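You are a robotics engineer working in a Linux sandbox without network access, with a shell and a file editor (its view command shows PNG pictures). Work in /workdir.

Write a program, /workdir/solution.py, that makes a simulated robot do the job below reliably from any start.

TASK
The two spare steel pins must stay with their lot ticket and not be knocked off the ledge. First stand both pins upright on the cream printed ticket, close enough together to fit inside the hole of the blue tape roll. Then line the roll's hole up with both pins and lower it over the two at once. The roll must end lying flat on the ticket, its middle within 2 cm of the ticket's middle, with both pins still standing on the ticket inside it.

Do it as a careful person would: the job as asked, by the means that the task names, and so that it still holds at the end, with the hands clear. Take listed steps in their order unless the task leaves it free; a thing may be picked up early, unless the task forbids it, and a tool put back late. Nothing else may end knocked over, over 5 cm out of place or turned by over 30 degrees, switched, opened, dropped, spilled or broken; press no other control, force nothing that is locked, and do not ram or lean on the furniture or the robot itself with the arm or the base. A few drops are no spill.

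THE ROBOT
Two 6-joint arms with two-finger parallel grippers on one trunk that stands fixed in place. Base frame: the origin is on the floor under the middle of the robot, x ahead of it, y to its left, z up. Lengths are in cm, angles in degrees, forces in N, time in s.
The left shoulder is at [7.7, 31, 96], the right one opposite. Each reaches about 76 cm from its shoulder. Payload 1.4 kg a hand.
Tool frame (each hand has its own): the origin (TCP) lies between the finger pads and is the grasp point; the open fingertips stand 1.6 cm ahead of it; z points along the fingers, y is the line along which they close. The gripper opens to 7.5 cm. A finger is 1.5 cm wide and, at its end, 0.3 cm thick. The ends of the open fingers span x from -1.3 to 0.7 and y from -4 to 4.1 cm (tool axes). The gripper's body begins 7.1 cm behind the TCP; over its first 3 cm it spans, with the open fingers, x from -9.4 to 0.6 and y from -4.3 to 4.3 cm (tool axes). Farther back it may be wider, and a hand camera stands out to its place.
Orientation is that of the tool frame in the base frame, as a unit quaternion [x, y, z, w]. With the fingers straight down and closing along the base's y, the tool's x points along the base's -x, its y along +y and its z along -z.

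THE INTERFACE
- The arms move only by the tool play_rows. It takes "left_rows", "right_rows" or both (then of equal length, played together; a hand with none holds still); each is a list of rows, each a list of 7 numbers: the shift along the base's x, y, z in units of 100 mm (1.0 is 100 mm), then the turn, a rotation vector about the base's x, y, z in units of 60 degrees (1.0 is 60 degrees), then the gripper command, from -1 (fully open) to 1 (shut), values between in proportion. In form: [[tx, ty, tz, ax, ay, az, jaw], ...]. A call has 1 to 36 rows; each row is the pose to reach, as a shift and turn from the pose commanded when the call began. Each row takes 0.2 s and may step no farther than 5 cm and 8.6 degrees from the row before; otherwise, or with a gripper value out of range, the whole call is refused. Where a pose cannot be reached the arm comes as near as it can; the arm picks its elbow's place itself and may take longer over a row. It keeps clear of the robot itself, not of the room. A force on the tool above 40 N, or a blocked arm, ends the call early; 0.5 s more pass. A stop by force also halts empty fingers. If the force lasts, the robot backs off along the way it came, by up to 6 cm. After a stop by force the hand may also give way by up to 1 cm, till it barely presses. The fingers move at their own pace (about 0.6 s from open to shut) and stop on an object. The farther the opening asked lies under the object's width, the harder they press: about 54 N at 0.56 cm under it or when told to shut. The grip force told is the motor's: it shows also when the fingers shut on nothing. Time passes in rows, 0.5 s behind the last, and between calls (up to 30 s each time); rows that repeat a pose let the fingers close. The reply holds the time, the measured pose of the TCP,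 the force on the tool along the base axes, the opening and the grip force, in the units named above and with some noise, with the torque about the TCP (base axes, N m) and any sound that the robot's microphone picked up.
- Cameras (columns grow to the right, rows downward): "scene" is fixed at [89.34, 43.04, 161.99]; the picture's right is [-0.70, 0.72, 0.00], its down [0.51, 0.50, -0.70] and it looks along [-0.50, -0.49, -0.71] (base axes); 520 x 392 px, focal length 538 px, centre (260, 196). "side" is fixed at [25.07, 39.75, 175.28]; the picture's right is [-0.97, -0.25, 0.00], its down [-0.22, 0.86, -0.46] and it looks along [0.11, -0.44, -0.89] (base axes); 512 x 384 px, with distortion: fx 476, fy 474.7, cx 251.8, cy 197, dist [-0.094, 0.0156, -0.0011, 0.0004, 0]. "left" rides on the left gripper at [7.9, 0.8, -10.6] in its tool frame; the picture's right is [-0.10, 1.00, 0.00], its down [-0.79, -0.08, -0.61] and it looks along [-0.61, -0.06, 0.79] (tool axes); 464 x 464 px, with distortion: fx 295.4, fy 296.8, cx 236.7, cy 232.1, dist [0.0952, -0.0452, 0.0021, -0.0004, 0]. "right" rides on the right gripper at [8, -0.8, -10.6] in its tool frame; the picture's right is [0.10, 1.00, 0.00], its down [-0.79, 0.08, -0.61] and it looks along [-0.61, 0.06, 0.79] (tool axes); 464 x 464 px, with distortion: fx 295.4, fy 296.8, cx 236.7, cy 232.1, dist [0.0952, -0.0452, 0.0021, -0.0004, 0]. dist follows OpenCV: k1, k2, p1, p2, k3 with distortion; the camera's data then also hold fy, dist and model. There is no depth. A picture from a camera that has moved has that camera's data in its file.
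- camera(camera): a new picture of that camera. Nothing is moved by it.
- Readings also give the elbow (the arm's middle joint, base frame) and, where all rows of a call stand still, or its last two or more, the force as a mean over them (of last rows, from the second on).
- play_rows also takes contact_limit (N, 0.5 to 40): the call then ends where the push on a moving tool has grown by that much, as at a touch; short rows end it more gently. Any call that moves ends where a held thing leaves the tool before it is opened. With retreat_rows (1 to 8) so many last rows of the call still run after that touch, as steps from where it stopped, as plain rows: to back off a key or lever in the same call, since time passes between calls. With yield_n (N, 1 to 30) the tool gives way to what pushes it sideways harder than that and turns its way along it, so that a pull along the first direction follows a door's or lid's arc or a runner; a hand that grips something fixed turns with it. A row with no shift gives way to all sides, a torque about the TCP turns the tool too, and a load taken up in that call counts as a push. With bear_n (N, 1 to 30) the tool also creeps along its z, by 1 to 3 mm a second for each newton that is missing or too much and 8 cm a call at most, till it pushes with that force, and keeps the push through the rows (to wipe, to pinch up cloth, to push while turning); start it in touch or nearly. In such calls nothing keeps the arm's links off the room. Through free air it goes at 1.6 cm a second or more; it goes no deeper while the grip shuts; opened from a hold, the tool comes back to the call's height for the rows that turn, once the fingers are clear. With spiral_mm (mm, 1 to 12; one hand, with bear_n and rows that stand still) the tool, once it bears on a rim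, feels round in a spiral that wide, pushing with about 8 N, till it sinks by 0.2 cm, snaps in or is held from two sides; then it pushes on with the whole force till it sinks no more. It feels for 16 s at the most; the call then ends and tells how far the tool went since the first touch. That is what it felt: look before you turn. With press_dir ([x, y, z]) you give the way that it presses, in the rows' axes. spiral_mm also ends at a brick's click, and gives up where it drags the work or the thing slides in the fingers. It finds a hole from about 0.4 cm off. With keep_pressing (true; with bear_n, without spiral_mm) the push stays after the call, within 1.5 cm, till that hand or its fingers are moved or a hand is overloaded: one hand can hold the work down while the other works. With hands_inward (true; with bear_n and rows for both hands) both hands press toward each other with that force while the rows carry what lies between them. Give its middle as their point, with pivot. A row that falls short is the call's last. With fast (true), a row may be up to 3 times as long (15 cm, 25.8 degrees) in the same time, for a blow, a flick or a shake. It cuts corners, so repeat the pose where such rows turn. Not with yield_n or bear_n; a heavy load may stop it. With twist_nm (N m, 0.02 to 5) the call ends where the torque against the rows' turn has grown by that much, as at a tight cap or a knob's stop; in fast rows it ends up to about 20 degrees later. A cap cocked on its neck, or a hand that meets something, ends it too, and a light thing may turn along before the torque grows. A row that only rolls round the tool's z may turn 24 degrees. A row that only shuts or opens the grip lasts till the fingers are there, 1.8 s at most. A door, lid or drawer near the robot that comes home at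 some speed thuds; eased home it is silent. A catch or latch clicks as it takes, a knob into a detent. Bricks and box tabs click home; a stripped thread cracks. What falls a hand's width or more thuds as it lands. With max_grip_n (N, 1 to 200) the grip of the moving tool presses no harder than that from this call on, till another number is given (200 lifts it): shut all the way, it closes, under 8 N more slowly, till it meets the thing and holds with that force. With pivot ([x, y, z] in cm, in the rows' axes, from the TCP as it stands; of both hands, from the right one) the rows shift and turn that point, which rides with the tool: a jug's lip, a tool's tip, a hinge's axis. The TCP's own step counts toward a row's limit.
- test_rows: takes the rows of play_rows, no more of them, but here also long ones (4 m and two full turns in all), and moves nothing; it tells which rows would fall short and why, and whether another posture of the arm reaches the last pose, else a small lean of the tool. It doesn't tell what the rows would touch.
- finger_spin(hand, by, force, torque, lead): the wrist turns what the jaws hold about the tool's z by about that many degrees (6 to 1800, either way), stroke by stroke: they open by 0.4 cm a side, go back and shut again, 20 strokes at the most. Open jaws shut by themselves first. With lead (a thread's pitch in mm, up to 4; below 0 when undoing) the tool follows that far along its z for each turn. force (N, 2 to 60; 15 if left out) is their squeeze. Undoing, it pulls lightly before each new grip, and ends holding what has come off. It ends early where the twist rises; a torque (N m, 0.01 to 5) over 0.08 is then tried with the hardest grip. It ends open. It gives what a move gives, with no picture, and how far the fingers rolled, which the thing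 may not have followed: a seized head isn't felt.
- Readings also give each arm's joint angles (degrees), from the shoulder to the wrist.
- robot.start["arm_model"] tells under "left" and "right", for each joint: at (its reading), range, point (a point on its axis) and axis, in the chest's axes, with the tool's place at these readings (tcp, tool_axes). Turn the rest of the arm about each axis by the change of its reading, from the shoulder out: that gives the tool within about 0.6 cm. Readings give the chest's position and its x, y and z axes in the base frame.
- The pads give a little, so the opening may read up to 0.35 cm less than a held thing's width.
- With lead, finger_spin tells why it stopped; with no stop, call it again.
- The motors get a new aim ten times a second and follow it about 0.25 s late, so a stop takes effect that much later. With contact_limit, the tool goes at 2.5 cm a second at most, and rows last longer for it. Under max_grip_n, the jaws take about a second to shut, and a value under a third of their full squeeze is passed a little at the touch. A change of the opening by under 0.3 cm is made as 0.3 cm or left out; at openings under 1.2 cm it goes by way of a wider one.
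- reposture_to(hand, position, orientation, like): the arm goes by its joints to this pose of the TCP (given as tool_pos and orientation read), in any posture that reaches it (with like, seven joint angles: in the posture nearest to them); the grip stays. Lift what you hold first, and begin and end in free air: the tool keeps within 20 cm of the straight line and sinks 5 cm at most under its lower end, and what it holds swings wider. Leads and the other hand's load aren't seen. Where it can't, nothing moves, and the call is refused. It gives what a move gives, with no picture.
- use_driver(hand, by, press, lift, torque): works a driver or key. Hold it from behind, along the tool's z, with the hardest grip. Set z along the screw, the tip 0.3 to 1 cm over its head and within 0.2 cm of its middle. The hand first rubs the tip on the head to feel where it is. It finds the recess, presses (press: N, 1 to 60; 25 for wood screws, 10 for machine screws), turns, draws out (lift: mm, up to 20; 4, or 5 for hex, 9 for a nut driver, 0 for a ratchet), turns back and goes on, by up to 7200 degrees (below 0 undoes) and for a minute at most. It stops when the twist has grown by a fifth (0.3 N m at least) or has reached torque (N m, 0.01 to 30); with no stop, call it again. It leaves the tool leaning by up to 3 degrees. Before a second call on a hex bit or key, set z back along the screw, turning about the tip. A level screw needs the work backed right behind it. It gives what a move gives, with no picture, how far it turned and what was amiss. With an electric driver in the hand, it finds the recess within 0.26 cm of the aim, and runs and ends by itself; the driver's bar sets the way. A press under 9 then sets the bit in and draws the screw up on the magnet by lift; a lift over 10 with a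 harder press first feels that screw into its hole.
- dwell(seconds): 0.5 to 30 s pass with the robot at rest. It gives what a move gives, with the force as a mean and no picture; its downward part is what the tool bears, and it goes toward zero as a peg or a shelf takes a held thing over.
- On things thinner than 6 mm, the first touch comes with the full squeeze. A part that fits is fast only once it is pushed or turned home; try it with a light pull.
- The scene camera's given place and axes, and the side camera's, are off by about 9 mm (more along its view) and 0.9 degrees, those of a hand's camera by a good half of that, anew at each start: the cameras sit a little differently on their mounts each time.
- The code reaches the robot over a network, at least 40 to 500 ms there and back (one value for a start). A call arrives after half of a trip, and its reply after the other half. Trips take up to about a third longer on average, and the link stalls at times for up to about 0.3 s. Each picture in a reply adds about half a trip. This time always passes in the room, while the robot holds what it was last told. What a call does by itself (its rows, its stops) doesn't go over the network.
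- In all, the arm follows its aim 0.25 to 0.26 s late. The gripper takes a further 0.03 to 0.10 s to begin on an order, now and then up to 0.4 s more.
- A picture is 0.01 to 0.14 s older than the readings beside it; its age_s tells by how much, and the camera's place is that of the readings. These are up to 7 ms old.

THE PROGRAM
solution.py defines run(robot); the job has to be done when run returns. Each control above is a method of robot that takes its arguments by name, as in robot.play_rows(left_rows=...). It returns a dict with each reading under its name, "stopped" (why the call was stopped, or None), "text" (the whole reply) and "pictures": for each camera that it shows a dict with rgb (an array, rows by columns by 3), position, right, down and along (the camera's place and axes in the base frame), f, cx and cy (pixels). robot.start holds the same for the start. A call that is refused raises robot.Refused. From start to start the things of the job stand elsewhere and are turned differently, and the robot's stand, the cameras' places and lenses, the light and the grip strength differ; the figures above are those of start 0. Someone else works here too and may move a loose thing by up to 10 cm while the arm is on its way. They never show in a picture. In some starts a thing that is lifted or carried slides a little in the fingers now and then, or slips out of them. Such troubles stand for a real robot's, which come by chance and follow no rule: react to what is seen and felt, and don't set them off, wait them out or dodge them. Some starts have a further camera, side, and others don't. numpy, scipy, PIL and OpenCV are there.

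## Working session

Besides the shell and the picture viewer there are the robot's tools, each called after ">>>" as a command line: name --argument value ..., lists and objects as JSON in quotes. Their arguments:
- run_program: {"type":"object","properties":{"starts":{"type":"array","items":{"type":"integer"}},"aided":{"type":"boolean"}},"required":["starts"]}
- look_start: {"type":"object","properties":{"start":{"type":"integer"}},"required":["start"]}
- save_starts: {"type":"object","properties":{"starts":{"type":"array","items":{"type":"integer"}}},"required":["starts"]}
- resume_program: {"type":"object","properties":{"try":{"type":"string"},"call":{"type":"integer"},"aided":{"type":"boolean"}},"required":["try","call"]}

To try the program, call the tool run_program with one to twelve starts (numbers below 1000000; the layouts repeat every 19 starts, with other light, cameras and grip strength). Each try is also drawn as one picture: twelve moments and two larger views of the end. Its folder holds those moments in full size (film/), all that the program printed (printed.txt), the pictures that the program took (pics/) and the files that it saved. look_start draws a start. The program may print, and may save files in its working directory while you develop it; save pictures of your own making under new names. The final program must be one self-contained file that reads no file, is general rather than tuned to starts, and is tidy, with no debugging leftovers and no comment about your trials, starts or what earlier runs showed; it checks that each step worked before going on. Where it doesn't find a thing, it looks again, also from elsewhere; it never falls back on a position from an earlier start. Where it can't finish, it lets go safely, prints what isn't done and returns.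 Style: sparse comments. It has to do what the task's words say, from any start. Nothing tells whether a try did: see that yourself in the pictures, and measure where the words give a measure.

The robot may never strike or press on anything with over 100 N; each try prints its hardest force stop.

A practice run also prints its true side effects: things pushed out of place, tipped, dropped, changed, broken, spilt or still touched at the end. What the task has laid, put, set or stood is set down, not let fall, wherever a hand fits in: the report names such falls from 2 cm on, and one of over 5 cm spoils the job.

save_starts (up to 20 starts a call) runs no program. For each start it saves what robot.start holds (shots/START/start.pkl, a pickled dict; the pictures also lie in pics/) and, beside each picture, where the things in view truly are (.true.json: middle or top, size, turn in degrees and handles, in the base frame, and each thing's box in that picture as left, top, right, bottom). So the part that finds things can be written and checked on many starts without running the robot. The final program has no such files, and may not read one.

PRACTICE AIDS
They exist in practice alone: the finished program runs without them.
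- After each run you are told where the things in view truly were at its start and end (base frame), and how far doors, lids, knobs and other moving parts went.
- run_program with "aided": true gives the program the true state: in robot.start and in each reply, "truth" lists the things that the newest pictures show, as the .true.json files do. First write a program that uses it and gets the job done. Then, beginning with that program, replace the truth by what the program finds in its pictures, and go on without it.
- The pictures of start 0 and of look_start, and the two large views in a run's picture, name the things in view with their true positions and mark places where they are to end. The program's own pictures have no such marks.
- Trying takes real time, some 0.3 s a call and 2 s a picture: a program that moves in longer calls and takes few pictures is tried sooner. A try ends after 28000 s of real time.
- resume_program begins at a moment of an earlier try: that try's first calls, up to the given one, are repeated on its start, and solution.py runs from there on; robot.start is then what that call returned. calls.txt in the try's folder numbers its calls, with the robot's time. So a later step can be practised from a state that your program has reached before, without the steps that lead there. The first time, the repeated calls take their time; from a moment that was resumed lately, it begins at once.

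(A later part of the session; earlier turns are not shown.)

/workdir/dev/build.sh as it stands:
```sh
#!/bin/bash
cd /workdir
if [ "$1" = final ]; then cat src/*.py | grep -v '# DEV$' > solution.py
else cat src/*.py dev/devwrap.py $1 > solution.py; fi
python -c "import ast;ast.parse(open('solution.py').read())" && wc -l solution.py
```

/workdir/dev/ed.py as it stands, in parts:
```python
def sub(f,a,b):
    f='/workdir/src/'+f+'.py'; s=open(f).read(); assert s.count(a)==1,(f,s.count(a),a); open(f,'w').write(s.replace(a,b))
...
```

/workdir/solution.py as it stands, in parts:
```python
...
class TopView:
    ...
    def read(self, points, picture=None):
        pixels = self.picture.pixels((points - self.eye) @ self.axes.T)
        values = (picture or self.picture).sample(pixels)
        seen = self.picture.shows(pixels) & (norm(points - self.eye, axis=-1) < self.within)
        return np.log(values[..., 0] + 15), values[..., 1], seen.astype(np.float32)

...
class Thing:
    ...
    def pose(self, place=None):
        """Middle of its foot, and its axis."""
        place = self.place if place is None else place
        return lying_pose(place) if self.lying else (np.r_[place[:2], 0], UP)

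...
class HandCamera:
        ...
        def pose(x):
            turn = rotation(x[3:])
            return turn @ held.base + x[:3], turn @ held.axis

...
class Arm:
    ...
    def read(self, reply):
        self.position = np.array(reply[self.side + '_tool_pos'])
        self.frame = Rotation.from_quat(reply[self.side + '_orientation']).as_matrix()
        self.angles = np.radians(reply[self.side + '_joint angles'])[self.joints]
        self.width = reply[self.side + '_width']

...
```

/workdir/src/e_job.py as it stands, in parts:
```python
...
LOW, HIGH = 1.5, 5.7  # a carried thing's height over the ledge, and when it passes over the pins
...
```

```bash
cd /workdir && head -c 28000 src/e_job.py
```

```text
SPACING = 3.0  # between the two pins' axes
LOW, HIGH = 1.5, 5.7  # a carried thing's height over the ledge, and when it passes over the pins
ABOVE = 7.1  # the tool's height at which the fingertips clear a standing pin
GRASP_HEIGHT = {'pin': 3.6, 'roll': 2.25}
GRIPPED = {'pin': (.6, 1.2), 'roll': (1.4, 2.3)}
OPENINGS = {'pin': (4.4, 3.0, 2.0), 'roll': (4.6, 3.6, 3.0)}
FOOTPRINT = {'pin': 1.5, 'roll': ROLL_R, 'ticket': 7}
# Rows of views along the ledge: distance from its near edge, the hand's swing, and places in y.
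SWEEP = ((4, 0, (30, 10, -10, -30)), (18, 0, (-20, -1, 20, 38, -38)), (7, .5, (-38, -20, 1, 20, 38)))

Stance = namedtuple('Stance', 'cost yaw tilt opening')
Plan = namedtuple('Plan', 'cost arm side take put')
NO_PLAN = Plan(np.inf, *[None] * 4)


def grasp_pose(thing, yaw, tilt, side):
    """A pin is pinched by its shank, the roll by its wall on the given side."""
    if thing.lying:
        spot = thing.xy + (2 - .2 * np.cos(yaw - thing.place[2])) * heading(thing.place[2])
        return np.r_[spot, 1.77 - .2 * tilt], tool_frame(yaw, tilt)
    ahead = 1.6 * np.sin(tilt) - .5 * np.cos(tilt) + .4
    spot = thing.xy - ahead * heading(yaw) + side * 4.65 * heading(yaw + np.pi / 2)
    return np.r_[spot, GRASP_HEIGHT[thing.kind]], tool_frame(yaw, tilt)


def hand_points(opening):
    """Points on the fingers, the gripper's body and the camera's housing, in the tool frame."""
    sections = ((1.6, -.65, .27), (.8, -1.4, .4), (0, -2.1, .55), (-1, -3, .75), (-2, -3.9, 1.1), (-3, -5.2, 1.5))
    fingers = [(x, side * (opening / 2 + y), z) for z, far, thick in sections
               for x in np.linspace(far, .5, 4) for y in (0, thick) for side in (1, -1)]
    body = [(x, y, z) for x, z in ((-7.3, -5), (-9.4, -7.1), (-9.4, -10)) for y in np.linspace(-4.3, 4.3, 7)]
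    ball = unit(grid(*[[-1, 0, 1.]] * 3).reshape(-1, 3))
    return np.r_[fingers, body, [8.5, 0, -11.4] + ball * [3, 3.8, 3]]


def load_points(kind, height):
    """Points round the foot of a carried thing."""
    radii = (HOLE_R, 4.7, ROLL_R) if kind == 'roll' else (HEAD_R,)
    return np.vstack([circle(radius, height, np.arange(24) * 15 * DEG) for radius in radii])


def clearance(points, obstacles):
    return np.min([np.full(points.shape[:-1], 9.)] + [thing.gap(points) for thing in obstacles], (0, -1))


def middle_of(things):
    return np.mean([thing.xy for thing in things], 0)


class Job:
    def __init__(self, robot):
        self.robot = robot
        self.arms = [Arm(robot, 'left'), Arm(robot, 'right')]
        self.things = []
        self.lost = []
        self.ledge = None
        self.pin_line = None
        self.roll_set_down = False
        self.setbacks = 0
        self.failed_searches = 0

    # What is known

    def all(self, kind):
        return [thing for thing in self.things if thing.kind == kind]

    def one(self, kind):
        if not self.all(kind):
            raise Setback(f'lost sight of the {kind}')
        return self.all(kind)[0]

    def lacking(self):
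        held = [arm.held.kind for arm in self.arms if arm.held]
        return [kind for kind in COUNT if len(self.all(kind)) + held.count(kind) < COUNT[kind]]

    def forget(self, thing):
        self.things.remove(thing)
        self.lost.insert(0, (thing.kind, thing.xy))

    def obstacles(self, but=None):
        return [thing for thing in self.things if thing.kind != 'ticket' and thing is not but]

    def inset(self, spots):
        """How far spots lie within the ledge's long edges."""
        normal, near, far = self.ledge
        return np.minimum(spots @ normal - near, far - spots @ normal)

    def follow_ticket(self, found):
        """Each view is off by a little, so the ticket and what is on it are shifted as one."""
        for ticket in self.all('ticket'):
            riders = [thing for thing in self.obstacles() if norm(thing.xy - ticket.xy) < 5]
            known = [thing for thing in riders if thing.kind == 'pin']
            seen = [thing for thing in found if thing.kind == 'pin' and norm(thing.xy - ticket.xy) < 6]
            shifts = [thing.xy - ticket.xy for thing in found if thing.kind == 'ticket']
            if not shifts and seen and len(seen) == len(known):
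                shifts = [middle_of(seen) - middle_of(known)]
            shift = min(shifts or [a.xy - b.xy for a in seen for b in known], key=norm, default=np.zeros(2))
            if norm(shift) < 5:
                for thing in [ticket] + riders:
                    thing.xy[:] += shift

    def look(self, arm):
        for thing in self.things:
            thing.in_view = False
        pin_astray = 'pin' in self.lacking() and bool(self.lost or self.failed_searches)
        found = arm.look(self.things, pin_astray or any(thing.lying for thing in self.things))
        self.follow_ticket(found)
        for kind in COUNT:
            new = [thing for thing in found if thing.kind == kind]
            pairs = [(norm(a.xy - b.xy), a, b) for a in new for b in self.all(kind) if b.lying or not a.lying]
            for distance, thing, known in sorted(pairs, key=lambda pair: pair[0]):
                if thing in new and not known.in_view and (distance < 5 or kind not in self.lacking()):
                    known.place, known.lying, known.in_view = thing.place, thing.lying, True
                    new.remove(thing)
            for thing in new:
                if kind in self.lacking():
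                    thing.in_view = True
                    self.things.append(thing)
        self.note(arm)  # DEV

    def nearest_arm(self, xy):
        return min(self.arms, key=lambda arm: norm(xy - arm.foot))

    def look_at(self, xy, arm=None, height=11, swing=0):
        arm = arm or self.nearest_arm(xy)
        for other in self.arms:
            if other is not arm:
                other.park()
        yaw = bearing(xy - arm.foot) + swing
        for tilt in np.arange(8, 50, 7):
            pose = np.r_[xy - .25 * tilt * heading(yaw), height], tool_frame(yaw, tilt * DEG)
            if arm.strain(*pose) < 2.5:
                arm.rise(ABOVE)
                arm.grip(7.5)
                arm.move(*pose, 20)
                self.look(arm)
                return

    def look_for(self, xy, height=11, swing=0):
        """A pin that seems to lie only counts if it lies the same way when seen from another side."""
        known = list(self.things)
        self.look_at(xy, None, height, swing)
        for pin in [thing for thing in self.things if thing.lying and thing not in known]:
            turn = pin.place[2]
            for other_swing in (.6, -.6, 0):
                if abs(other_swing - swing) > .3:
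                    self.look_at(pin.xy, None, 11, other_swing)
                    if pin.in_view:
                        break
            if not pin.in_view or (pin.lying and np.cos(pin.place[2] - turn) < .95):
                self.things.remove(pin)

    def hints(self):
        """Where the scene camera sees things; it is only good to a few cm."""
        shot = self.robot.camera(camera='scene')['pictures']['scene']
        eye, axes = in_tool_frame(WORK_HEIGHT * UP, np.eye(3), shot)
        top = TopView(Picture(shot), eye, axes, 300)
        normal, near, far = top.ledge()
        hints = [('ticket', place[:2]) for score, place in top.tickets() if score > .45]
        rolls = [place[:2] for score, place in top.rolls() if score > .4]
        hints += [('roll', xy) for xy in rolls]
        hints += [('pin', place[:2]) for score, place in top.pins()
                  if score > .45 and place[:2] @ normal < far - 1.5 and all(norm(place[:2] - xy) > 7 for xy in rolls)]
        return (normal, near, far), [(kind, xy) for kind, xy in hints if near < xy @ normal < far and abs(xy[1]) < 52]

    def search(self):
        """Look with the hands where things were lost, where the scene camera suggests, then all along the ledge."""
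        for arm in self.arms:
            arm.park()
        (normal, near, far), hints = self.hints()
        self.ledge = self.ledge or (normal, near, far)
        for kind, xy in self.lost[:2]:
            if kind == 'pin' and kind in self.lacking():
                self.look_for(xy, 13)
        for kind, xy in hints:
            if kind in self.lacking() and not any(norm(thing.xy - xy) < 3 for thing in self.all(kind)):
                self.look_for(xy)
        for kind, xy in hints:
            if kind == 'ticket' and self.all(kind) and norm(self.one(kind).xy - xy) < 9:
                shift = (self.one(kind).xy - xy) @ normal
                self.ledge = normal, near + shift, far + shift
        normal, near, far = self.ledge
        for depth, swing, places in SWEEP:
            for y in places:
                if self.lacking():
                    self.look_for(np.array([(near + depth - y * normal[1]) / normal[0], y]), 15, swing)
        self.failed_searches += bool(self.lacking())

    def check_ticket(self, arm):
        """See the ticket and all that should be on it; what isn't seen from any side is gone."""
        ticket = self.one('ticket')
        unseen = [thing for thing in self.things if norm(thing.xy - ticket.xy) < 6]
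        for swing in (.5, -.5, 0):
            if unseen:
                self.look_at(ticket.xy, arm, 11, swing * np.sign(arm.foot[1]))
                covered = self.roll_set_down and all(thing.in_view for thing in self.obstacles())
                unseen = [thing for thing in unseen if not thing.in_view and not covered]
        for thing in unseen:
            self.forget(thing)

    def placed_pins(self):
        """The pins that can stay where they stand."""
        middle = self.one('ticket').xy
        pins = [pin for pin in self.all('pin') if not pin.lying]
        if len(pins) == 2 and norm(pins[0].xy - pins[1].xy) < SPACING + .9 and norm(middle_of(pins) - middle) < 1:
            return pins
        return sorted((pin for pin in pins if abs(norm(pin.xy - middle) - SPACING / 2) < .7),
                      key=lambda pin: pin.xy[0])[-1:]

    def undone(self):
        """What the task still lacks."""
        if self.lacking():
            return ['not found: ' + ', '.join(self.lacking())]
        ticket, roll = self.one('ticket'), self.one('roll')
        standing = [pin for pin in self.all('pin') if not pin.lying and
                    (abs(rotation(-ticket.place[2] * UP)[:2, :2] @ (pin.xy - ticket.xy)) < TICKET_HALF - .5).all()]
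        checks = {'both pins standing on the ticket': len(standing) == 2,
                  'both pins inside the roll': all(norm(pin.xy - roll.xy) < HOLE_R - .6 for pin in self.all('pin')),
                  'the roll laid on the middle of the ticket': self.roll_set_down and norm(roll.xy - ticket.xy) < 1.5}
        return [name for name, holds in checks.items() if not holds]

    # Planning

    @staticmethod
    def stance(arm, thing, obstacles, yaw, tilt, side=0, give=.6, must_see=False):
        """The best heading near yaw, and the best opening, for the hand at a thing."""
        options = []
        for off in np.linspace(-1.75, 1.75, 9) if give else (0,):
            position, frame = grasp_pose(thing, yaw + off * give, tilt, side)
            cost = off ** 2
            if must_see:
                sight = np.linspace(np.r_[thing.xy, .5], position + frame @ arm.camera.mount[0], 25)
                cost += 4 * max(1 - clearance(sight, obstacles), 0)
            openings = OPENINGS[thing.kind]
            gaps = [clearance(hand_points(opening) @ frame.T + position, obstacles) for opening in openings]
            options += sorted(Stance(cost + 5 * max(1.3 - gap, 0) ** 2 + .3 * rank, attitude(frame)[0], tilt, opening)
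                              for rank, (opening, gap) in enumerate(zip(openings, gaps)) if gap > .25)[:1]
        best = Stance(np.inf, yaw, tilt, 0)
        for option in sorted(options):
            if option.cost < best.cost:
                strain = arm.strain(*grasp_pose(thing, option.yaw, tilt, side))
                if strain < STRAINED / 2:
                    best = min(best, option._replace(cost=option.cost + 1.5 * strain))
        return best

    def plan(self, arms, kind, origin, goal, obstacles):
        """The easiest way for one arm to take a thing and put it at the goal; after setbacks others are preferred."""
        best, swing = NO_PLAN, (0, 0, .5, -.5)[self.setbacks % 4]
        for tilt in (22, 28, 33, 39, 45):
            for arm in arms:
                farthest = max(norm(origin - arm.foot), norm(goal - arm.foot))
                cost = ((tilt - 22) / 9) ** 2 + farthest / 10 - .5 * (not arm.parked)
                for side in (1, -1) if kind == 'roll' else (0,):
                    if farthest < 52 + .4 * tilt and cost - 1 < best.cost:
                        take, put = (self.stance(arm, Thing(kind, [*xy, 0]), obstacles, bearing(xy - arm.foot) + swing,
                                                 tilt * DEG, side, must_see=xy is origin) for xy in (origin, goal))
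                        behind = side * unit(origin - goal) @ heading(put.yaw + np.pi / 2)
                        if cost + take.cost + put.cost + behind < best.cost:
                            best = Plan(cost + take.cost + put.cost + behind, arm, side, take, put)
        return best

    def room(self, thing):
        """Spots all over the ledge, and how much room the thing would have at each."""
        spots = grid(np.arange(30, 70, 1.5), np.arange(-36, 37, 1.5)).reshape(-1, 2)
        room = self.inset(spots) - FOOTPRINT[thing.kind] + 1
        for other in self.things:
            if other is not thing:
                room = np.minimum(room, norm(spots - other.xy, axis=1) - FOOTPRINT[thing.kind] - FOOTPRINT[other.kind])
        return spots, room

    def free_spot(self, thing, goal):
        """Room on the ledge from where the arm that reaches the goal best can fetch a thing."""
        spots, room = self.room(thing)
        stretch = np.max([norm(spots - self.nearest_arm(xy).foot, axis=1) for xy in (thing.xy, goal)], 0)
        cost = np.maximum(stretch, 48) + .15 * norm(spots - thing.xy, axis=1) + 3 * np.maximum(5 - room, 0) ** 2
        return spots[np.argmin(cost)]

    def righting(self, arm, pin, obstacles):
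        """A lying pin is taken with the fingers leaning toward its head, and swung upright on the spot."""
        take = self.stance(arm, pin, obstacles, pin.place[2], -30 * DEG, give=.3)
        if take.cost == np.inf or self.inset(pin.xy) < 2.5:
            return NO_PLAN
        put = self.stance(arm, Thing('pin', pin.place), obstacles, take.yaw, 51 * DEG, give=.3)
        return Plan(take.cost + put.cost, arm, 0, take, put)

    def plan_fallen(self, arm, pin, obstacles):
        """A plan and a spot: to right a lying pin where it is, or first to lay it so that this can be done."""
        best = self.righting(arm, pin, obstacles), pin.xy.copy()
        take = min((self.stance(arm, pin, obstacles, pin.place[2] + flip, tilt * DEG, give=.35)
                    for flip in (0, np.pi) for tilt in (22, 32, 42)), key=lambda stance: stance.cost + 4 * stance.tilt)
        flip = np.pi * (np.cos(take.yaw - pin.place[2]) < 0)
        spots, room = self.room(pin)
        costs = (np.maximum(norm(spots - arm.foot, axis=1) - 42, 0) + .1 * norm(spots - pin.xy, axis=1)
                 + np.maximum(6 - room, 0) + 5 + take.cost)
        options = [(costs[i] + abs(yaw - take.yaw), yaw, tuple(spots[i])) for i in np.argsort(costs)[:60:6]
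                   for yaw in bearing(spots[i] - arm.foot) + np.array([-1.5, -1.1, 1.1, 1.5])]
        for cost, yaw, spot in sorted(options):
            if cost + 1 < best[0].cost:
                laid = Thing('pin', [*spot, yaw + flip], True)
                put = self.stance(arm, laid, obstacles, yaw, take.tilt, give=0)
                cost += put.cost + self.righting(arm, laid, obstacles).cost
                if cost < best[0].cost:
                    best = Plan(cost, arm, 0, take, put), laid.xy
        return best

    def choose(self, arms, thing, goal):
        """A plan to the goal, or to a spot where the thing is out of the way and can be taken anew."""
        obstacles = self.obstacles(thing)
        if thing.lying:
            plan, spot = min((self.plan_fallen(arm, thing, obstacles) for arm in arms), key=lambda both: both[0].cost)
        else:
            spot = self.free_spot(thing, self.one('ticket').xy)
            plan = self.plan(arms, thing.kind, thing.xy, goal() if goal else spot, obstacles)
        if goal and plan.cost > 9 and norm(spot - thing.xy) > 4:
            first = self.plan(arms, thing.kind, thing.xy, spot, obstacles)
            if first.cost + min(self.plan(self.arms, thing.kind, spot, goal(), obstacles).cost, 50) < plan.cost:
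                plan, goal = first, None
        if plan.cost == np.inf:
            raise Setback(f'no way to move the {thing.kind}')
        return plan, None if goal else spot

    def slot(self, pin):
        """A pin's place: across the ticket's middle from the other, in line with the fingers that bring the roll."""
        middle = self.one('ticket').xy
        for other in self.all('pin'):
            if other is not pin and norm(other.xy - middle) < 4.5:
                return middle + max(SPACING - norm(other.xy - middle), 1.2) * unit(middle - other.xy)
        if self.pin_line is None:
            plan = self.plan(self.arms, 'roll', self.one('roll').xy, middle, [])
            self.pin_line = heading(plan.put.yaw if plan.cost < 12 else bearing(middle - self.nearest_arm(middle).foot))
        return middle + SPACING / 2 * self.pin_line

    def between_pins(self):
        pins = [pin for pin in self.all('pin') if not pin.lying]
        if len(pins) < 2 or norm(pins[0].xy - pins[1].xy) > SPACING + 1.3:
            raise Setback('the pins no longer stand in their places')
        return middle_of(pins)

    def next_move(self):
        """The thing to move next and a function that gives its goal; without one it is moved aside."""
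        placed, roll, ticket = self.placed_pins(), self.one('roll'), self.one('ticket')
        if len(placed) == 2:
            return roll, self.between_pins
        pin = min((pin for pin in self.all('pin') if pin not in placed),
                  key=lambda pin: (not pin.lying, norm(pin.xy - ticket.xy)))
        if norm(roll.xy - ticket.xy) < 9.5 or norm(roll.xy - pin.xy) < 7.5:
            return roll, None
        return pin, None if pin.lying else lambda: self.slot(pin)

    # Handling

    def pick(self, thing, plan):
        arm, planned = plan.arm, Thing(thing.kind, thing.place, thing.lying)

        def aim():
            return grasp_pose(thing, plan.take.yaw, plan.take.tilt, plan.side)

        arm.grip(plan.take.opening)
        for height, within in ((ABOVE, .7), (aim()[0][2], .35)):
            for _ in range(3):
                position, frame = aim()
                arm.move(np.r_[position[:2], height], frame, 10 if height == ABOVE else 4)
                self.look(arm)
                changed = norm(thing.xy - planned.xy) > 3 or thing.pose()[1] @ planned.pose()[1] < .94
                if changed or (height == ABOVE and not thing.in_view):
                    raise Setback(f'the {thing.kind} is not where it was')
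                if norm(np.r_[aim()[0][:2], height] - arm.pose()[0]) < within:
                    break
        arm.settle(*aim())
        position, frame = arm.pose()
        base, axis = thing.pose()
        arm.grip(0)
        least, most = GRIPPED[thing.kind]
        if not least < arm.width < most:
            arm.grip(plan.take.opening)
            thing.in_view = False
            raise Setback(f'the fingers did not get the {thing.kind} right')
        base = (base - position) @ frame
        base[1] = -4.6 * plan.side
        arm.held = Held(thing, base, unit(axis @ frame * [1, not thing.lying, 1]))
        self.things.remove(thing)
        self.roll_set_down = False
        arm.move(position + LOW * UP, frame, 3)
        self.look(arm)

    @staticmethod
    def holding_pose(plan, xy, height, yaw):
        """The tool's pose that has the held thing's foot over a place, at a height that is clear under it."""
        held, frame = plan.arm.held, tool_frame(yaw, plan.put.tilt)
        if not held.lying:
            righting = np.cross(frame @ held.axis, UP)
            frame = rotation(unit(righting) * min(np.arcsin(norm(righting)), 15 * DEG)) @ frame
        axis = frame @ held.axis
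        under = (ROLL_R if held.kind == 'roll' else HEAD_R) * norm(axis[:2]) + HEAD_H * max(-axis[2], 0)
        return np.r_[xy, height + under] - frame @ held.base, frame

    @staticmethod
    def whereabouts(arm):
        """The held thing's foot, and the hand's heading."""
        position, frame = arm.pose()
        return position + frame @ arm.held.base, attitude(frame)[0]

    @staticmethod
    def check_grip(arm):
        held = arm.held
        if -held.base @ held.axis > GRASP_HEIGHT[held.kind] + .9:
            raise Setback(f'the {held.kind} is sliding out of the fingers')

    def route(self, plan, goal, height):
        """The next corner on a way round the other things, the way's length and its narrowest gap."""
        arm = plan.arm
        foot, yaw = self.whereabouts(arm)
        position, frame = self.holding_pose(plan, np.zeros(2), height, 0)
        body = np.r_[hand_points(arm.width)[::3] @ frame.T + position, load_points(arm.held.kind, height)[-24:]]
        corners = (foot[:2] + goal) / 2 + grid(*[np.arange(-18, 19, 3)] * 2).reshape(-1, 2)
        stretch = max(norm(foot[:2] - arm.foot), norm(goal - arm.foot), 52)
        usable = (self.inset(corners) > 4) & (norm(corners - arm.foot, axis=1) < stretch)
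        corners = np.r_[[goal], corners[usable]]
        first, second = norm(corners - foot[:2], axis=1), norm(corners - goal, axis=1)
        share = np.linspace(0, 1, 31)
        gone = share * (first + second)[:, None]
        way = (foot[:2] + np.minimum(gone, first[:, None])[..., None] * unit(corners - foot[:2])[:, None]
               + np.maximum(gone - first[:, None], 0)[..., None] * unit(goal - corners)[:, None])
        turned = np.stack([body @ rotation((yaw + s * (plan.put.yaw - yaw)) * UP).T for s in share])
        gaps = clearance(turned + np.pad(way, ((0, 0), (0, 0), (0, 1)))[:, :, None], self.obstacles())
        cost = (first + second) * (1 + (np.maximum(3.5 - gaps, 0) ** 3).mean(1))
        best = np.argmin(cost + .5 * (second > 0) + 100 * ((first < 2.5) & (second > 0)))
        return corners[best], first[best] + second[best], gaps[best].min()

    def carry(self, plan, goal):
        """Bring the held thing over goal() just clear of the ledge, looking after each short leg."""
        arm, height = plan.arm, LOW
        foot, yaw = self.whereabouts(arm)
        if arm.held.kind == 'roll' and any(norm(pin.xy - foot[:2]) < ROLL_R + 1.2 for pin in self.all('pin')):
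            height = HIGH
            arm.move(*self.holding_pose(plan, foot[:2], HIGH, yaw), 3)
            self.look(arm)
        for _ in range(14):
            foot, yaw = self.whereabouts(arm)
            turned = abs(plan.put.yaw - yaw) < 5 * DEG and abs(plan.put.tilt - attitude(arm.frame)[1]) < 30 * DEG
            if turned and norm(goal() - foot[:2]) < .6:
                return
            self.check_grip(arm)
            corner, length, gap = self.route(plan, goal(), height)
            if gap < .2:
                break
            leg = min(norm(corner - foot[:2]), length if length < 5 else min(9, length - 3))
            turn = (plan.put.yaw - yaw) * (1 if length < 5 else leg / (length - 3))
            pose = self.holding_pose(plan, foot[:2] + leg * unit(corner - foot[:2]), height, yaw + turn)
            if arm.strain(*pose) > STRAINED:
                break
            arm.move(*pose, 7)
            self.look(arm)
        raise Setback(f'no free way for the {arm.held.kind}')

    def hover(self, plan, goal, height, within):
        """Hold the thing over goal(), correcting from fresh pictures."""
        arm = plan.arm
        for attempt in range(5):
            pose = self.holding_pose(plan, goal(), height, plan.put.yaw)
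            miss = norm(pose[0] - arm.pose()[0])
            if attempt and miss < within * (1 if attempt < 3 else 2):
                return
            if attempt == 4 or arm.strain(*pose) > STRAINED:
                raise Setback(f'the {arm.held.kind} could not be lined up')
            if miss > .5:
                arm.move(*pose, 4)
            arm.settle(*pose, within / 2, 2)
            self.look(arm)

    def set_down(self, plan, xy):
        arm = plan.arm
        pose = self.holding_pose(plan, xy, -.08, self.whereabouts(arm)[1])
        arm.move(*pose, 2)
        if arm.pose()[0][2] > pose[0][2] + .2:
            arm.settle(*pose, tries=1)
        foot, axis = self.whereabouts(arm)[0], arm.pose()[1] @ arm.held.axis
        self.things.append(Thing(arm.held.kind, [*(foot + HEAD_H * axis)[:2], bearing(axis)], axis[2] < .5))
        arm.held = None
        arm.grip(plan.put.opening)
        arm.rise(ABOVE + .3)

    def beside_pins(self, plan):
        """From the pins to where the roll waits, with the pins in the camera's view."""
        middle, here = self.between_pins(), self.whereabouts(plan.arm)[0][:2]
        options = []
        for swing in np.arange(-90, 91, 15) * DEG:
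            offset = 10.5 * heading(plan.put.yaw - plan.side * np.pi / 2 + swing)
            position, frame = self.holding_pose(plan, middle + offset, HIGH, plan.put.yaw)
            eye, strain = position + frame @ plan.arm.camera.mount[0], plan.arm.strain(position, frame)
            sights = np.array([pin.xy + (eye[:2] - pin.xy) * height / eye[2]
                               for pin in self.all('pin') for height in (3, HIGH, HIGH + ROLL_H)])
            hidden = max(ROLL_R + 1.2 - norm(sights - middle - offset, axis=1).min(), 0)
            cost = (10 * swing ** 2 + 10 * hidden + .5 * norm(middle + offset - here)
                    + max(6 - self.inset(middle + offset), 0) ** 2)
            if strain < STRAINED / 2:
                options.append((cost + 2 * strain, tuple(offset)))
        if not options:
            raise Setback('no room beside the pins')
        return np.array(min(options)[1])

    def lower_over_pins(self, plan):
        offset = self.beside_pins(plan)
        self.carry(plan, lambda: self.between_pins() + offset)
        self.hover(plan, lambda: self.between_pins() + offset, HIGH, .4)
        if sum(pin.in_view for pin in self.all('pin')) < (1 if self.setbacks else 2):
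            raise Setback('the pins are not in view')
        self.check_grip(plan.arm)
        for height, within in ((HIGH, .35), (3, .3), (.8, .25)):
            self.hover(plan, self.between_pins, height, within)
        self.set_down(plan, self.between_pins())
        self.roll_set_down = True

    def stand_on_ticket(self, plan, goal):
        self.carry(plan, goal)
        if not self.one('ticket').in_view:
            self.forget(self.one('ticket'))
            raise Setback('the ticket is not where it was')
        self.hover(plan, goal, .8, .25)
        self.set_down(plan, goal())

    def step(self):
        """Find what is lacking, or make the next move as far as one arm can."""
        if self.lacking():
            self.search()
            return
        thing, goal = self.next_move()
        arm = self.choose(self.arms, thing, goal)[0].arm
        if not thing.in_view or arm.parked or norm(arm.pose()[0][:2] - thing.xy) > 12:
            self.look_at(thing.xy, arm)
        if not thing.in_view:
            self.look_at(thing.xy, arm, 15, .5)
        if not thing.in_view:
            self.forget(thing)
            raise Setback(f'the {thing.kind} is not where it was')
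        if self.next_move()[0] is not thing:
            return
        plan, spot = self.choose([arm], *self.next_move())
        self.say(thing, plan, spot)  # DEV
        self.pick(thing, plan)
    
```

```bash
cd /workdir && tail -c +27900 src/e_job.py; cat dev/devwrap.py; ls runs | tail -30
```

```text
m], *self.next_move())
        self.say(thing, plan, spot)  # DEV
        self.pick(thing, plan)
        if spot is not None:
            self.carry(plan, lambda: spot)
            self.set_down(plan, spot)
            self.look_at(spot, arm)
            return
        if thing.kind == 'roll':
            self.lower_over_pins(plan)
        else:
            self.stand_on_ticket(plan, goal)
        self.check_ticket(arm)

    def let_go(self, arm):
        """Put down what is still held on the nearest free spot, and take the hand up."""
        if arm.held:
            kind, (foot, yaw) = arm.held.kind, self.whereabouts(arm)
            if arm.width < GRIPPED[kind][0] / 2:
                arm.held = None
                self.things.append(Thing(kind, [*foot[:2], 0]))
            else:
                stance = Stance(0, *attitude(arm.pose()[1]), OPENINGS[kind][-1])
                plan = Plan(0, arm, 0, stance, stance)
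                spots = foot[:2] + grid(*[np.arange(-12, 13, 1.5)] * 2).reshape(-1, 2)
                gaps = clearance(load_points(kind, 0) + np.pad(spots, ((0, 0), (0, 1)))[:, None], self.obstacles())
                cost = (norm(spots - foot[:2], axis=1) + 20 * np.maximum(.7 - gaps, 0) + 10 * (self.inset(spots) < 2)
                        + np.maximum(norm(spots - arm.foot, axis=1) - norm(foot[:2] - arm.foot), 0))
                spot = spots[np.argmin(cost)]
                if norm(spot - foot[:2]) > .1:
                    for xy in (foot[:2], spot):
                        arm.move(*self.holding_pose(plan, xy, HIGH, yaw), 4)
                self.set_down(plan, spot)
            for thing in self.things:
                thing.in_view = False
        arm.rise(ABOVE)

    def attempt(self, action, *arguments):
        try:
            action(*arguments)
            return True
        except (Setback, self.robot.Refused) as setback:
            print('Setback:', setback)
            self.setbacks += 1
            return False

    def work(self):
        for _ in range(24):
            if not self.undone() or self.failed_searches == 2:
                break
            if self.attempt(self.step):
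                self.setbacks = 0
            elif not all(any(self.attempt(self.let_go, arm) for _ in range(3)) for arm in self.arms):
                break
        for arm in self.arms:
            if arm.held:
                self.attempt(arm.grip, OPENINGS[arm.held.kind][-1])
            self.attempt(arm.park)
        print('Not done: ' + '; '.join(self.undone()) if self.undone() else 'Done.')


def run(robot):
    Job(robot).work()


import pickle as _pickle, time as _time
_LOG=[];_TXT=[]
def _f(v): return np.array2string(np.asarray(v,float),precision=2,suppress_small=True,floatmode='fixed',separator=' ',max_line_width=200)
def _note(self,arm):
    import inspect
    tag='/'.join(f.function for f in inspect.stack(0)[2:4][::-1])
    cam=arm.camera;p,F=arm.pose();n=sum(1 for e in _LOG if e[0]=='camera')-1
    s='#%d %s %-16s tcp%s st%s'%(n,arm.side[0],tag,_f(p),_f(np.r_[cam.state[0],cam.state[1:]/DEG]))
    if arm.held: s+=' held%s lean%.1f q%.2f'%(_f(p+F@arm.held.base),np.arccos(min(1,(F@arm.held.axis)[2]))/DEG,cam.held_quality)
    L=[cam.held_last] if arm.held else []
    for t in self.things:
        if t.in_view:
            c=[r for r in cam.trace if r[0]==t.kind and norm(r[2][3:5]-t.xy)<.7]
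            b=max(c,key=lambda r:r[4]) if c else None
            s+=' %s%s%s'%('L' if t.lying else t.kind[0],_f(t.xy),'q%.2f/%.2f'%(b[4],b[3]) if b else '')
            if b: L.append(b[-1])
    _LOG[-1][2]['tag']=tag;_LOG[-1][2]['fits']=L;_TXT.append(s)
def _say(self,thing,plan,spot):
    s='%s %s by %s tilt %.0f side %d take %.0f/%.1f put %.0f/%.1f spot %s'%(thing.kind+' lying %.0f'%(thing.place[2]/DEG) if thing.lying else thing.kind,_f(thing.xy),plan.arm.side,plan.take.tilt/DEG,plan.side,plan.take.yaw/DEG,plan.take.opening,plan.put.yaw/DEG,plan.put.opening,'' if spot is None else _f(spot))
    print(s)
Job.note=_note;Job.say=_say
_mh=HandCamera.measure_held
def _mh2(self,held):
    self.held_quality=q=_mh(self,held);self.held_last=self.picture.last;return q
HandCamera.measure_held=_mh2
_print=print
def print(*a):
    s=' '.join(str(x) for x in a);_TXT.append('>> '+s);_print(s[:150])
class _Logged:
    def __init__(self, robot):
        self._r = robot; self.start = robot.start; self.Refused = robot.Refused
        _LOG.append(('start', {}, robot.start))
    def __getattr__(self, name):
        f = getattr(self._r, name)
        def call(*a, **k):
            out = f(*a, **k)
            _LOG.append((name, k, out))
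            if name=='play_rows':
                side='left' if 'left_rows' in k else 'right'
                _TXT.append('     call %d %s n%d %s f%s w%.2f %s'%(len(_LOG)-1,side[0],len(k[side+'_rows']),_f(out[side+'_tool_pos']),_f(out[side+'_force']),out[side+'_width'],out['stopped'] or ''))
            return out
        return call
_run = run
def run(robot):
    t=_time.process_time()
    try:
        _run(_Logged(robot))
    finally:
        _print('cpu %.0f'%(_time.process_time()-t))
        with open('log.pkl', 'wb') as f: _pickle.dump(_LOG, f)
        with open('trace.txt','w') as f: f.write('\n'.join(_TXT)+'\n')
013_start42
013_start43
013_start44
013_start45
013_start46
013_start47
013_start48
013_start49
014_start0
014_start1
014_start14
014_start5
014_start8
014_start9
015_start10
015_start2
015_start3
015_start4
015_start5
015_start6
015_start7
015_start8
016_start0
016_start10
016_start13
016_start14
016_start15
016_start2
016_start3
016_start7
```

```bash
cd /workdir && python - <<'E'
exec(open('dev/ed.py').read())
sub('src/e_job.py' if False else 'e_job.py',"miss = norm(pose[0] - arm.pose()[0])\n            if attempt and","miss = norm((pose[0] - arm.pose()[0]) * [1, 1, 1 if height == HIGH else .4])\n            if attempt and")
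E
cat dev/ed.py; grep -n "1 if height == HIGH" src/e_job.py; dev/build.sh; grep -c x_drop solution.py; tail -5 solution.py
```

```text
def sub(f,a,b):
    f='/workdir/src/'+f+'.py'; s=open(f).read(); assert s.count(a)==1,(f,s.count(a),a); open(f,'w').write(s.replace(a,b))
def between(f,a,b,new):
    f='/workdir/src/'+f+'.py'; s=open(f).read(); assert s.count(a)==1,(f,s.count(a),a); i=s.index(a); j=s.index(b,i) if b else len(s); open(f,'w').write(s[:i]+new+s[j:])
1416 solution.py
0
        _run(_Logged(robot))
    finally:
        _print('cpu %.0f'%(_time.process_time()-t))
        with open('log.pkl', 'wb') as f: _pickle.dump(_LOG, f)
        with open('trace.txt','w') as f: f.write('\n'.join(_TXT)+'\n')Traceback (most recent call last):
  File "<stdin>", line 2, in <module>
  File "<string>", line 2, in sub
FileNotFoundError: [Errno 2] No such file or directory: '/workdir/src/e_job.py.py'
```

```bash
cd /workdir && python - <<'E'
exec(open('dev/ed.py').read())
sub('e_job',"miss = norm(pose[0] - arm.pose()[0])\n            if attempt and","miss = norm((pose[0] - arm.pose()[0]) * [1, 1, 1 if height == HIGH else .4])\n            if attempt and")
E
grep -n "1 if height == HIGH" src/e_job.py; dev/build.sh
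```

```text
463:            miss = norm((pose[0] - arm.pose()[0]) * [1, 1, 1 if height == HIGH else .4])
1416 solution.py
```

>>> run_program --starts '[50,51,52,53,54,55,56,57,58,59,60,61]'

```text
start 50: the program ran to its end; ended at 253 s after 139 calls; force stops 0; side effects: none; picture: runs/017_start50/film.png
truly, at the start (base frame, cm): spare jack pin middle [41.2, 15.8, 77.7], turned -170.0 degrees; lot ticket middle [55.1, 17.3, 75.5], turned 143.0 degrees; spare jack pin middle [39.2, -19.1, 77.7], turned -127.0 degrees; masking tape middle [57.1, -19.1, 76.7], turned 9.0 degrees
truly, at the end (base frame, cm): spare jack pin middle [56.6, 17.0, 77.8], turned -163.0 degrees; lot ticket middle [55.1, 17.3, 75.5], turned 143.0 degrees; spare jack pin middle [53.5, 17.6, 77.8], turned -86.0 degrees; masking tape middle [54.9, 17.3, 76.8], turned 55.0 degrees
pin [41.23 16.22] by left tilt 22 side 0 take -21/4.4 put -14/4.4 spot 
pin [ 39.90 -18.46] by left tilt 39 side 0 take -55/4.4 put -14/4.4 spot 
roll [ 57.29 -18.95] by right tilt 22 side 1 take 12/4.6 put 38/4.6 spot [45.00  0.00]
roll [44.93  0.71] by left tilt 22 side 1 take -37/4.6 put -14/3.6 spot 
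Done.
cpu 50

start 51: the program ran to its end; ended at 227 s after 107 calls; force stops 0; side effects: none; picture: runs/017_start51/film.png
truly, at the start (base frame, cm): spare jack pin middle [58.0, 5.6, 77.7], turned -113.0 degrees; lot ticket middle [49.6, 5.0, 75.5], turned 18.0 degrees; spare jack pin middle [45.0, -18.6, 77.7], turned -118.0 degrees; masking tape middle [51.0, -37.8, 76.7], turned -70.0 degrees
truly, at the end (base frame, cm): spare jack pin middle [50.5, 6.1, 77.8], turned -116.0 degrees; lot ticket middle [49.6, 5.0, 75.5], turned 18.0 degrees; spare jack pin middle [48.6, 3.8, 77.8], turned -96.0 degrees; masking tape middle [49.4, 5.0, 76.8], turned -21.0 degrees
pin [57.96  5.03] by left tilt 28 side 0 take -26/4.4 put -28/4.4 spot 
pin [ 45.17 -18.31] by right tilt 28 side 0 take 17/4.4 put 38/4.4 spot 
roll [ 51.11 -38.01] by right tilt 28 side 1 take -10/4.6 put 39/3.6 spot 
Done.
cpu 42

start 52: the program ran to its end; ended at 204 s after 112 calls; force stops 0; side effects: none; picture: runs/017_start52/film.png
truly, at the start (base frame, cm): spare jack pin middle [57.1, 16.9, 77.7], turned -60.0 degrees; lot ticket middle [41.8, 11.9, 75.5], turned -176.0 degrees; spare jack pin middle [38.6, -7.4, 77.7], turned -177.0 degrees; masking tape middle [46.0, -27.0, 76.7], turned 44.0 degrees
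truly, at the end (base frame, cm): spare jack pin middle [42.8, 13.0, 77.8], turned -70.0 degrees; lot ticket middle [41.8, 11.9, 75.5], turned -176.0 degrees; spare jack pin middle [40.6, 10.8, 77.8], turned -161.0 degrees; masking tape middle [41.6, 11.9, 76.8], turned 86.0 degrees
pin [57.12 16.86] by left tilt 22 side 0 take -14/4.4 put -25/4.4 spot 
pin [38.59 -7.82] by right tilt 22 side 0 take 34/4.4 put 50/4.4 spot 
roll [ 46.06 -27.07] by right tilt 28 side 1 take 4/4.6 put 49/3.6 spot 
Done.
cpu 40

start 53: the program ran to its end; ended at 370 s after 206 calls; force stops 0; side effects: none; picture: runs/017_start53/film.png
truly, at the start (base frame, cm): spare jack pin middle [38.8, 19.6, 77.7], turned 68.0 degrees; lot ticket middle [45.9, 2.6, 75.5], turned -177.0 degrees; spare jack pin middle [41.6, -17.1, 77.7], turned 73.0 degrees; masking tape middle [55.1, -19.8, 76.7], turned 16.0 degrees
truly, at the end (base frame, cm): spare jack pin middle [47.3, 3.3, 77.8], turned 54.0 degrees; lot ticket middle [45.9, 2.6, 75.5], turned -177.0 degrees; spare jack pin middle [45.1, 2.6, 77.8], turned 102.0 degrees; masking tape middle [46.0, 2.7, 76.8], turned 43.0 degrees
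pin [38.73 19.53] by left tilt 22 side 0 take -18/4.4 put -32/4.4 spot 
pin [ 41.71 -17.29] by right tilt 22 side 0 take 20/4.4 put 40/4.4 spot 
Setback: the pin is sliding out of the fingers
pin [ 42.13 -17.13] by right tilt 22 side 0 take 20/4.4 put 40/4.4 spot 
Setback: the pin is sliding out of the fingers
pin [42.81 -8.52] by right tilt 22 side 0 take 59/4.4 put 53/4.4 spot 
Setback: stopped in row 5 (right hand): the held thing left the tool; the commanded pose is now the measured one
Setback: the pin is not where it was
pin lying 58 [44.33 -5.37] by right tilt 22 side 0 take 58/4.4 put 84/4.4 spot [ 42.00 -16.50]
pin lying 83 [ 42.22 -15.55] by right tilt -30 side 0 take 91/4.4 put 91/4.4 spot [ 42.22 -15.55]
pin [ 42.17 -16.61] by right tilt 22 side 0 take 20/4.4 put 40/4.4 spot 
roll [ 55.27 -19.92] by right tilt 22 side 1 take 12/4.6 put 39/3.0 spot 
Done.
cpu 84

start 54: the program ran to its end; ended at 248 s after 141 calls; force stops 0; side effects: none; picture: runs/017_start54/film.png
truly, at the start (base frame, cm): spare jack pin middle [50.6, 37.5, 77.7], turned -69.0 degrees; lot ticket middle [54.6, 28.4, 75.5], turned 73.0 degrees; spare jack pin middle [40.3, 1.6, 77.7], turned -44.0 degrees; masking tape middle [56.0, -14.7, 76.7], turned -72.0 degrees
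truly, at the end (base frame, cm): spare jack pin middle [56.3, 28.3, 77.8], turned -80.0 degrees; lot ticket middle [54.6, 28.4, 75.5], turned 73.0 degrees; spare jack pin middle [53.4, 28.5, 77.8], turned -6.0 degrees; masking tape middle [54.7, 28.3, 76.8], turned -31.0 degrees; right-foot black outsole middle [51.0, -70.7, 75.9], turned 0.0 degrees
pin [50.78 37.61] by left tilt 22 side 0 take 10/4.4 put -2/4.4 spot 
pin [40.29  1.56] by left tilt 22 side 0 take -40/4.4 put -2/4.4 spot 
roll [ 56.05 -14.82] by right tilt 22 side 1 take 17/4.6 put 37/4.6 spot [46.50  0.00]
Setback: the roll is not where it was
roll [56.37 -9.20] by right tilt 28 side 1 take 22/4.6 put 37/4.6 spot [46.50  0.00]
Setback: the roll is not where it was
roll [56.51 -5.98] by right tilt 28 side 1 take 54/4.6 put 65/4.6 spot [46.50  0.00]
roll [46.51  0.21] by left tilt 22 side 1 take -36/4.6 put -2/3.6 spot 
Done.
cpu 52

start 55: the program ran to its end; ended at 190 s after 101 calls; force stops 0; side effects: none; picture: runs/017_start55/film.png
truly, at the start (base frame, cm): spare jack pin middle [44.6, 16.4, 77.7], turned 4.0 degrees; lot ticket middle [60.3, 13.4, 75.5], turned 74.0 degrees; spare jack pin middle [39.9, 2.7, 77.7], turned -130.0 degrees; masking tape middle [53.9, -7.2, 76.7], turned 175.0 degrees
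truly, at the end (base frame, cm): spare jack pin middle [62.0, 13.0, 77.8], turned 6.0 degrees; lot ticket middle [60.3, 13.4, 75.5], turned 74.0 degrees; spare jack pin middle [58.9, 13.9, 77.8], turned -109.0 degrees; masking tape middle [60.3, 13.5, 76.8], turned -169.0 degrees
pin [44.88 16.35] by left tilt 33 side 0 take -19/4.4 put -17/4.4 spot 
pin [40.09  2.45] by left tilt 28 side 0 take -39/4.4 put -18/4.4 spot 
roll [54.05 -7.71] by left tilt 39 side 1 take -38/4.6 put -17/3.6 spot 
Done.
cpu 39

start 56: the program ran to its end; ended at 219 s after 119 calls; force stops 0; side effects: none; picture: runs/017_start56/film.png
truly, at the start (base frame, cm): spare jack pin middle [34.7, 13.8, 77.7], turned -178.0 degrees; lot ticket middle [48.6, 17.6, 75.5], turned 38.0 degrees; spare jack pin middle [34.3, 1.1, 77.7], turned -146.0 degrees; masking tape middle [46.3, -14.8, 76.7], turned 174.0 degrees
truly, at the end (base frame, cm): spare jack pin middle [49.8, 17.2, 77.8], turned -164.0 degrees; lot ticket middle [48.6, 17.6, 75.5], turned 38.0 degrees; spare jack pin middle [47.0, 18.1, 77.8], turned -117.0 degrees; masking tape middle [48.6, 17.6, 76.8], turned -173.0 degrees
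pin [34.49 14.30] by left tilt 22 side 0 take -29/4.4 put -15/4.4 spot 
pin [34.38  1.73] by left tilt 22 side 0 take -45/4.4 put -16/4.4 spot 
roll [ 46.71 -14.13] by left tilt 33 side 1 take -32/4.6 put -16/3.6 spot 
Done.
cpu 47

start 57: the program ran to its end; ended at 250 s after 122 calls; force stops 0; side effects: none; picture: runs/017_start57/film.png
truly, at the start (base frame, cm): spare jack pin middle [43.1, 14.2, 77.7], turned 0.0 degrees; lot ticket middle [48.2, 2.7, 75.5], turned 26.0 degrees; spare jack pin middle [45.5, -11.9, 77.7], turned 63.0 degrees; masking tape middle [60.9, -18.9, 76.7], turned 70.0 degrees
truly, at the end (base frame, cm): spare jack pin middle [49.4, 3.4, 77.8], turned -9.0 degrees; lot ticket middle [48.2, 2.7, 75.5], turned 26.0 degrees; spare jack pin middle [46.8, 1.4, 77.8], turned 83.0 degrees; masking tape middle [48.1, 2.3, 76.8], turned 93.0 degrees
pin [43.08 14.25] by left tilt 22 side 0 take -23/4.4 put -31/4.4 spot 
pin [ 45.64 -11.52] by right tilt 22 side 0 take 25/4.4 put 39/4.4 spot 
Setback: stopped in row 5 (right hand): the held thing left the tool; the commanded pose is now the measured one
roll [ 61.18 -18.68] by right tilt 28 side 1 take 12/4.6 put 38/3.6 spot 
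Setback: the roll is sliding out of the fingers
roll [55.83 -8.07] by right tilt 22 side 1 take 52/4.6 put 51/3.0 spot 
Done.
cpu 46

start 58: the program ran to its end; ended at 241 s after 134 calls; force stops 0; side effects: none; picture: runs/017_start58/film.png
truly, at the start (base frame, cm): spare jack pin middle [41.1, 31.1, 77.7], turned 89.0 degrees; lot ticket middle [52.9, 25.7, 75.5], turned -165.0 degrees; spare jack pin middle [49.1, -3.9, 77.7], turned -19.0 degrees; masking tape middle [57.3, -19.9, 76.7], turned -48.0 degrees
truly, at the end (base frame, cm): spare jack pin middle [54.9, 25.3, 77.8], turned 82.0 degrees; lot ticket middle [53.0, 25.7, 75.5], turned -165.0 degrees; spare jack pin middle [51.9, 26.0, 77.8], turned 14.0 degrees; masking tape middle [53.3, 25.8, 76.8], turned -5.0 degrees
pin [41.17 31.04] by left tilt 22 side 0 take 2/4.4 put -5/4.4 spot 
pin [49.28 -3.85] by left tilt 28 side 0 take -38/4.4 put -5/4.4 spot 
roll [ 57.49 -19.48] by right tilt 22 side 1 take 12/4.6 put 37/4.6 spot [46.50  0.00]
roll [46.65 -0.91] by left tilt 22 side 1 take -37/4.6 put -20/3.6 spot 
Done.
cpu 49

start 59: the program ran to its end; ended at 210 s after 121 calls; force stops 0; side effects: none; picture: runs/017_start59/film.png
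truly, at the start (base frame, cm): spare jack pin middle [50.8, 10.9, 77.7], turned -91.0 degrees; lot ticket middle [58.1, -4.1, 75.5], turned 53.0 degrees; spare jack pin middle [46.5, -19.3, 77.7], turned -131.0 degrees; masking tape middle [40.2, -29.5, 76.7], turned 93.0 degrees
truly, at the end (base frame, cm): spare jack pin middle [59.4, -3.6, 77.8], turned -108.0 degrees; lot ticket middle [58.1, -4.1, 75.5], turned 53.0 degrees; spare jack pin middle [56.6, -4.6, 77.8], turned -120.0 degrees; masking tape middle [58.0, -3.9, 76.8], turned 136.0 degrees
pin [50.29 11.63] by right tilt 39 side 0 take 43/4.4 put 27/4.4 spot 
pin [ 46.79 -19.04] by right tilt 28 side 0 take 15/4.4 put 27/4.4 spot 
roll [ 40.45 -29.56] by right tilt 28 side 1 take 1/4.6 put 42/3.0 spot 
Done.
cpu 49

start 60: the program ran to its end; ended at 264 s after 153 calls; force stops 0; side effects: none; picture: runs/017_start60/film.png
truly, at the start (base frame, cm): spare jack pin middle [37.1, 11.9, 77.7], turned 93.0 degrees; lot ticket middle [53.9, 1.7, 75.5], turned -34.0 degrees; spare jack pin middle [37.5, -17.8, 77.7], turned -180.0 degrees; masking tape middle [57.1, -24.6, 76.7], turned 123.0 degrees
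truly, at the end (base frame, cm): spare jack pin middle [55.0, 2.9, 77.8], turned 74.0 degrees; lot ticket middle [53.9, 1.7, 75.5], turned -34.0 degrees; spare jack pin middle [52.9, 0.8, 77.8], turned 175.0 degrees; masking tape middle [54.0, 2.0, 76.8], turned 160.0 degrees
pin [36.76 12.18] by right tilt 33 side 0 take 54/4.4 put 33/4.4 spot 
pin [ 37.38 -17.89] by right tilt 28 side 0 take 21/4.4 put 33/4.4 spot 
Setback: the pin is sliding out of the fingers
pin [ 38.84 -17.92] by right tilt 28 side 0 take 20/4.4 put 33/4.4 spot 
Setback: stopped in row 5 (right hand): the held thing left the tool; the commanded pose is now the measured one
pin [ 39.30 -17.70] by right tilt 28 side 0 take 49/4.4 put 47/4.4 spot 
roll [ 57.29 -24.85] by right tilt 28 side 1 take 6/4.6 put 49/3.6 spot 
Done.
cpu 56

start 61: the program ran to its end; ended at 221 s after 119 calls; force stops 0; side effects: none; picture: runs/017_start61/film.png
truly, at the start (base frame, cm): spare jack pin middle [41.5, 5.3, 77.7], turned -169.0 degrees; lot ticket middle [53.5, 10.9, 75.5], turned 20.0 degrees; spare jack pin middle [38.0, -16.6, 77.7], turned 112.0 degrees; masking tape middle [56.2, -10.3, 76.7], turned -80.0 degrees
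truly, at the end (base frame, cm): spare jack pin middle [54.5, 12.0, 77.8], turned -155.0 degrees; lot ticket middle [53.5, 10.9, 75.5], turned 20.0 degrees; spare jack pin middle [52.7, 9.7, 77.8], turned 132.0 degrees; masking tape middle [53.8, 10.9, 76.8], turned -52.0 degrees
pin [41.15  4.39] by left tilt 22 side 0 take -36/4.4 put -21/4.4 spot 
pin [ 37.17 -17.91] by left tilt 28 side 0 take -57/4.4 put -39/2.0 spot 
roll [ 56.44 -10.74] by right tilt 39 side 1 take 21/4.6 put 55/3.6 spot 
Done.
cpu 49
```

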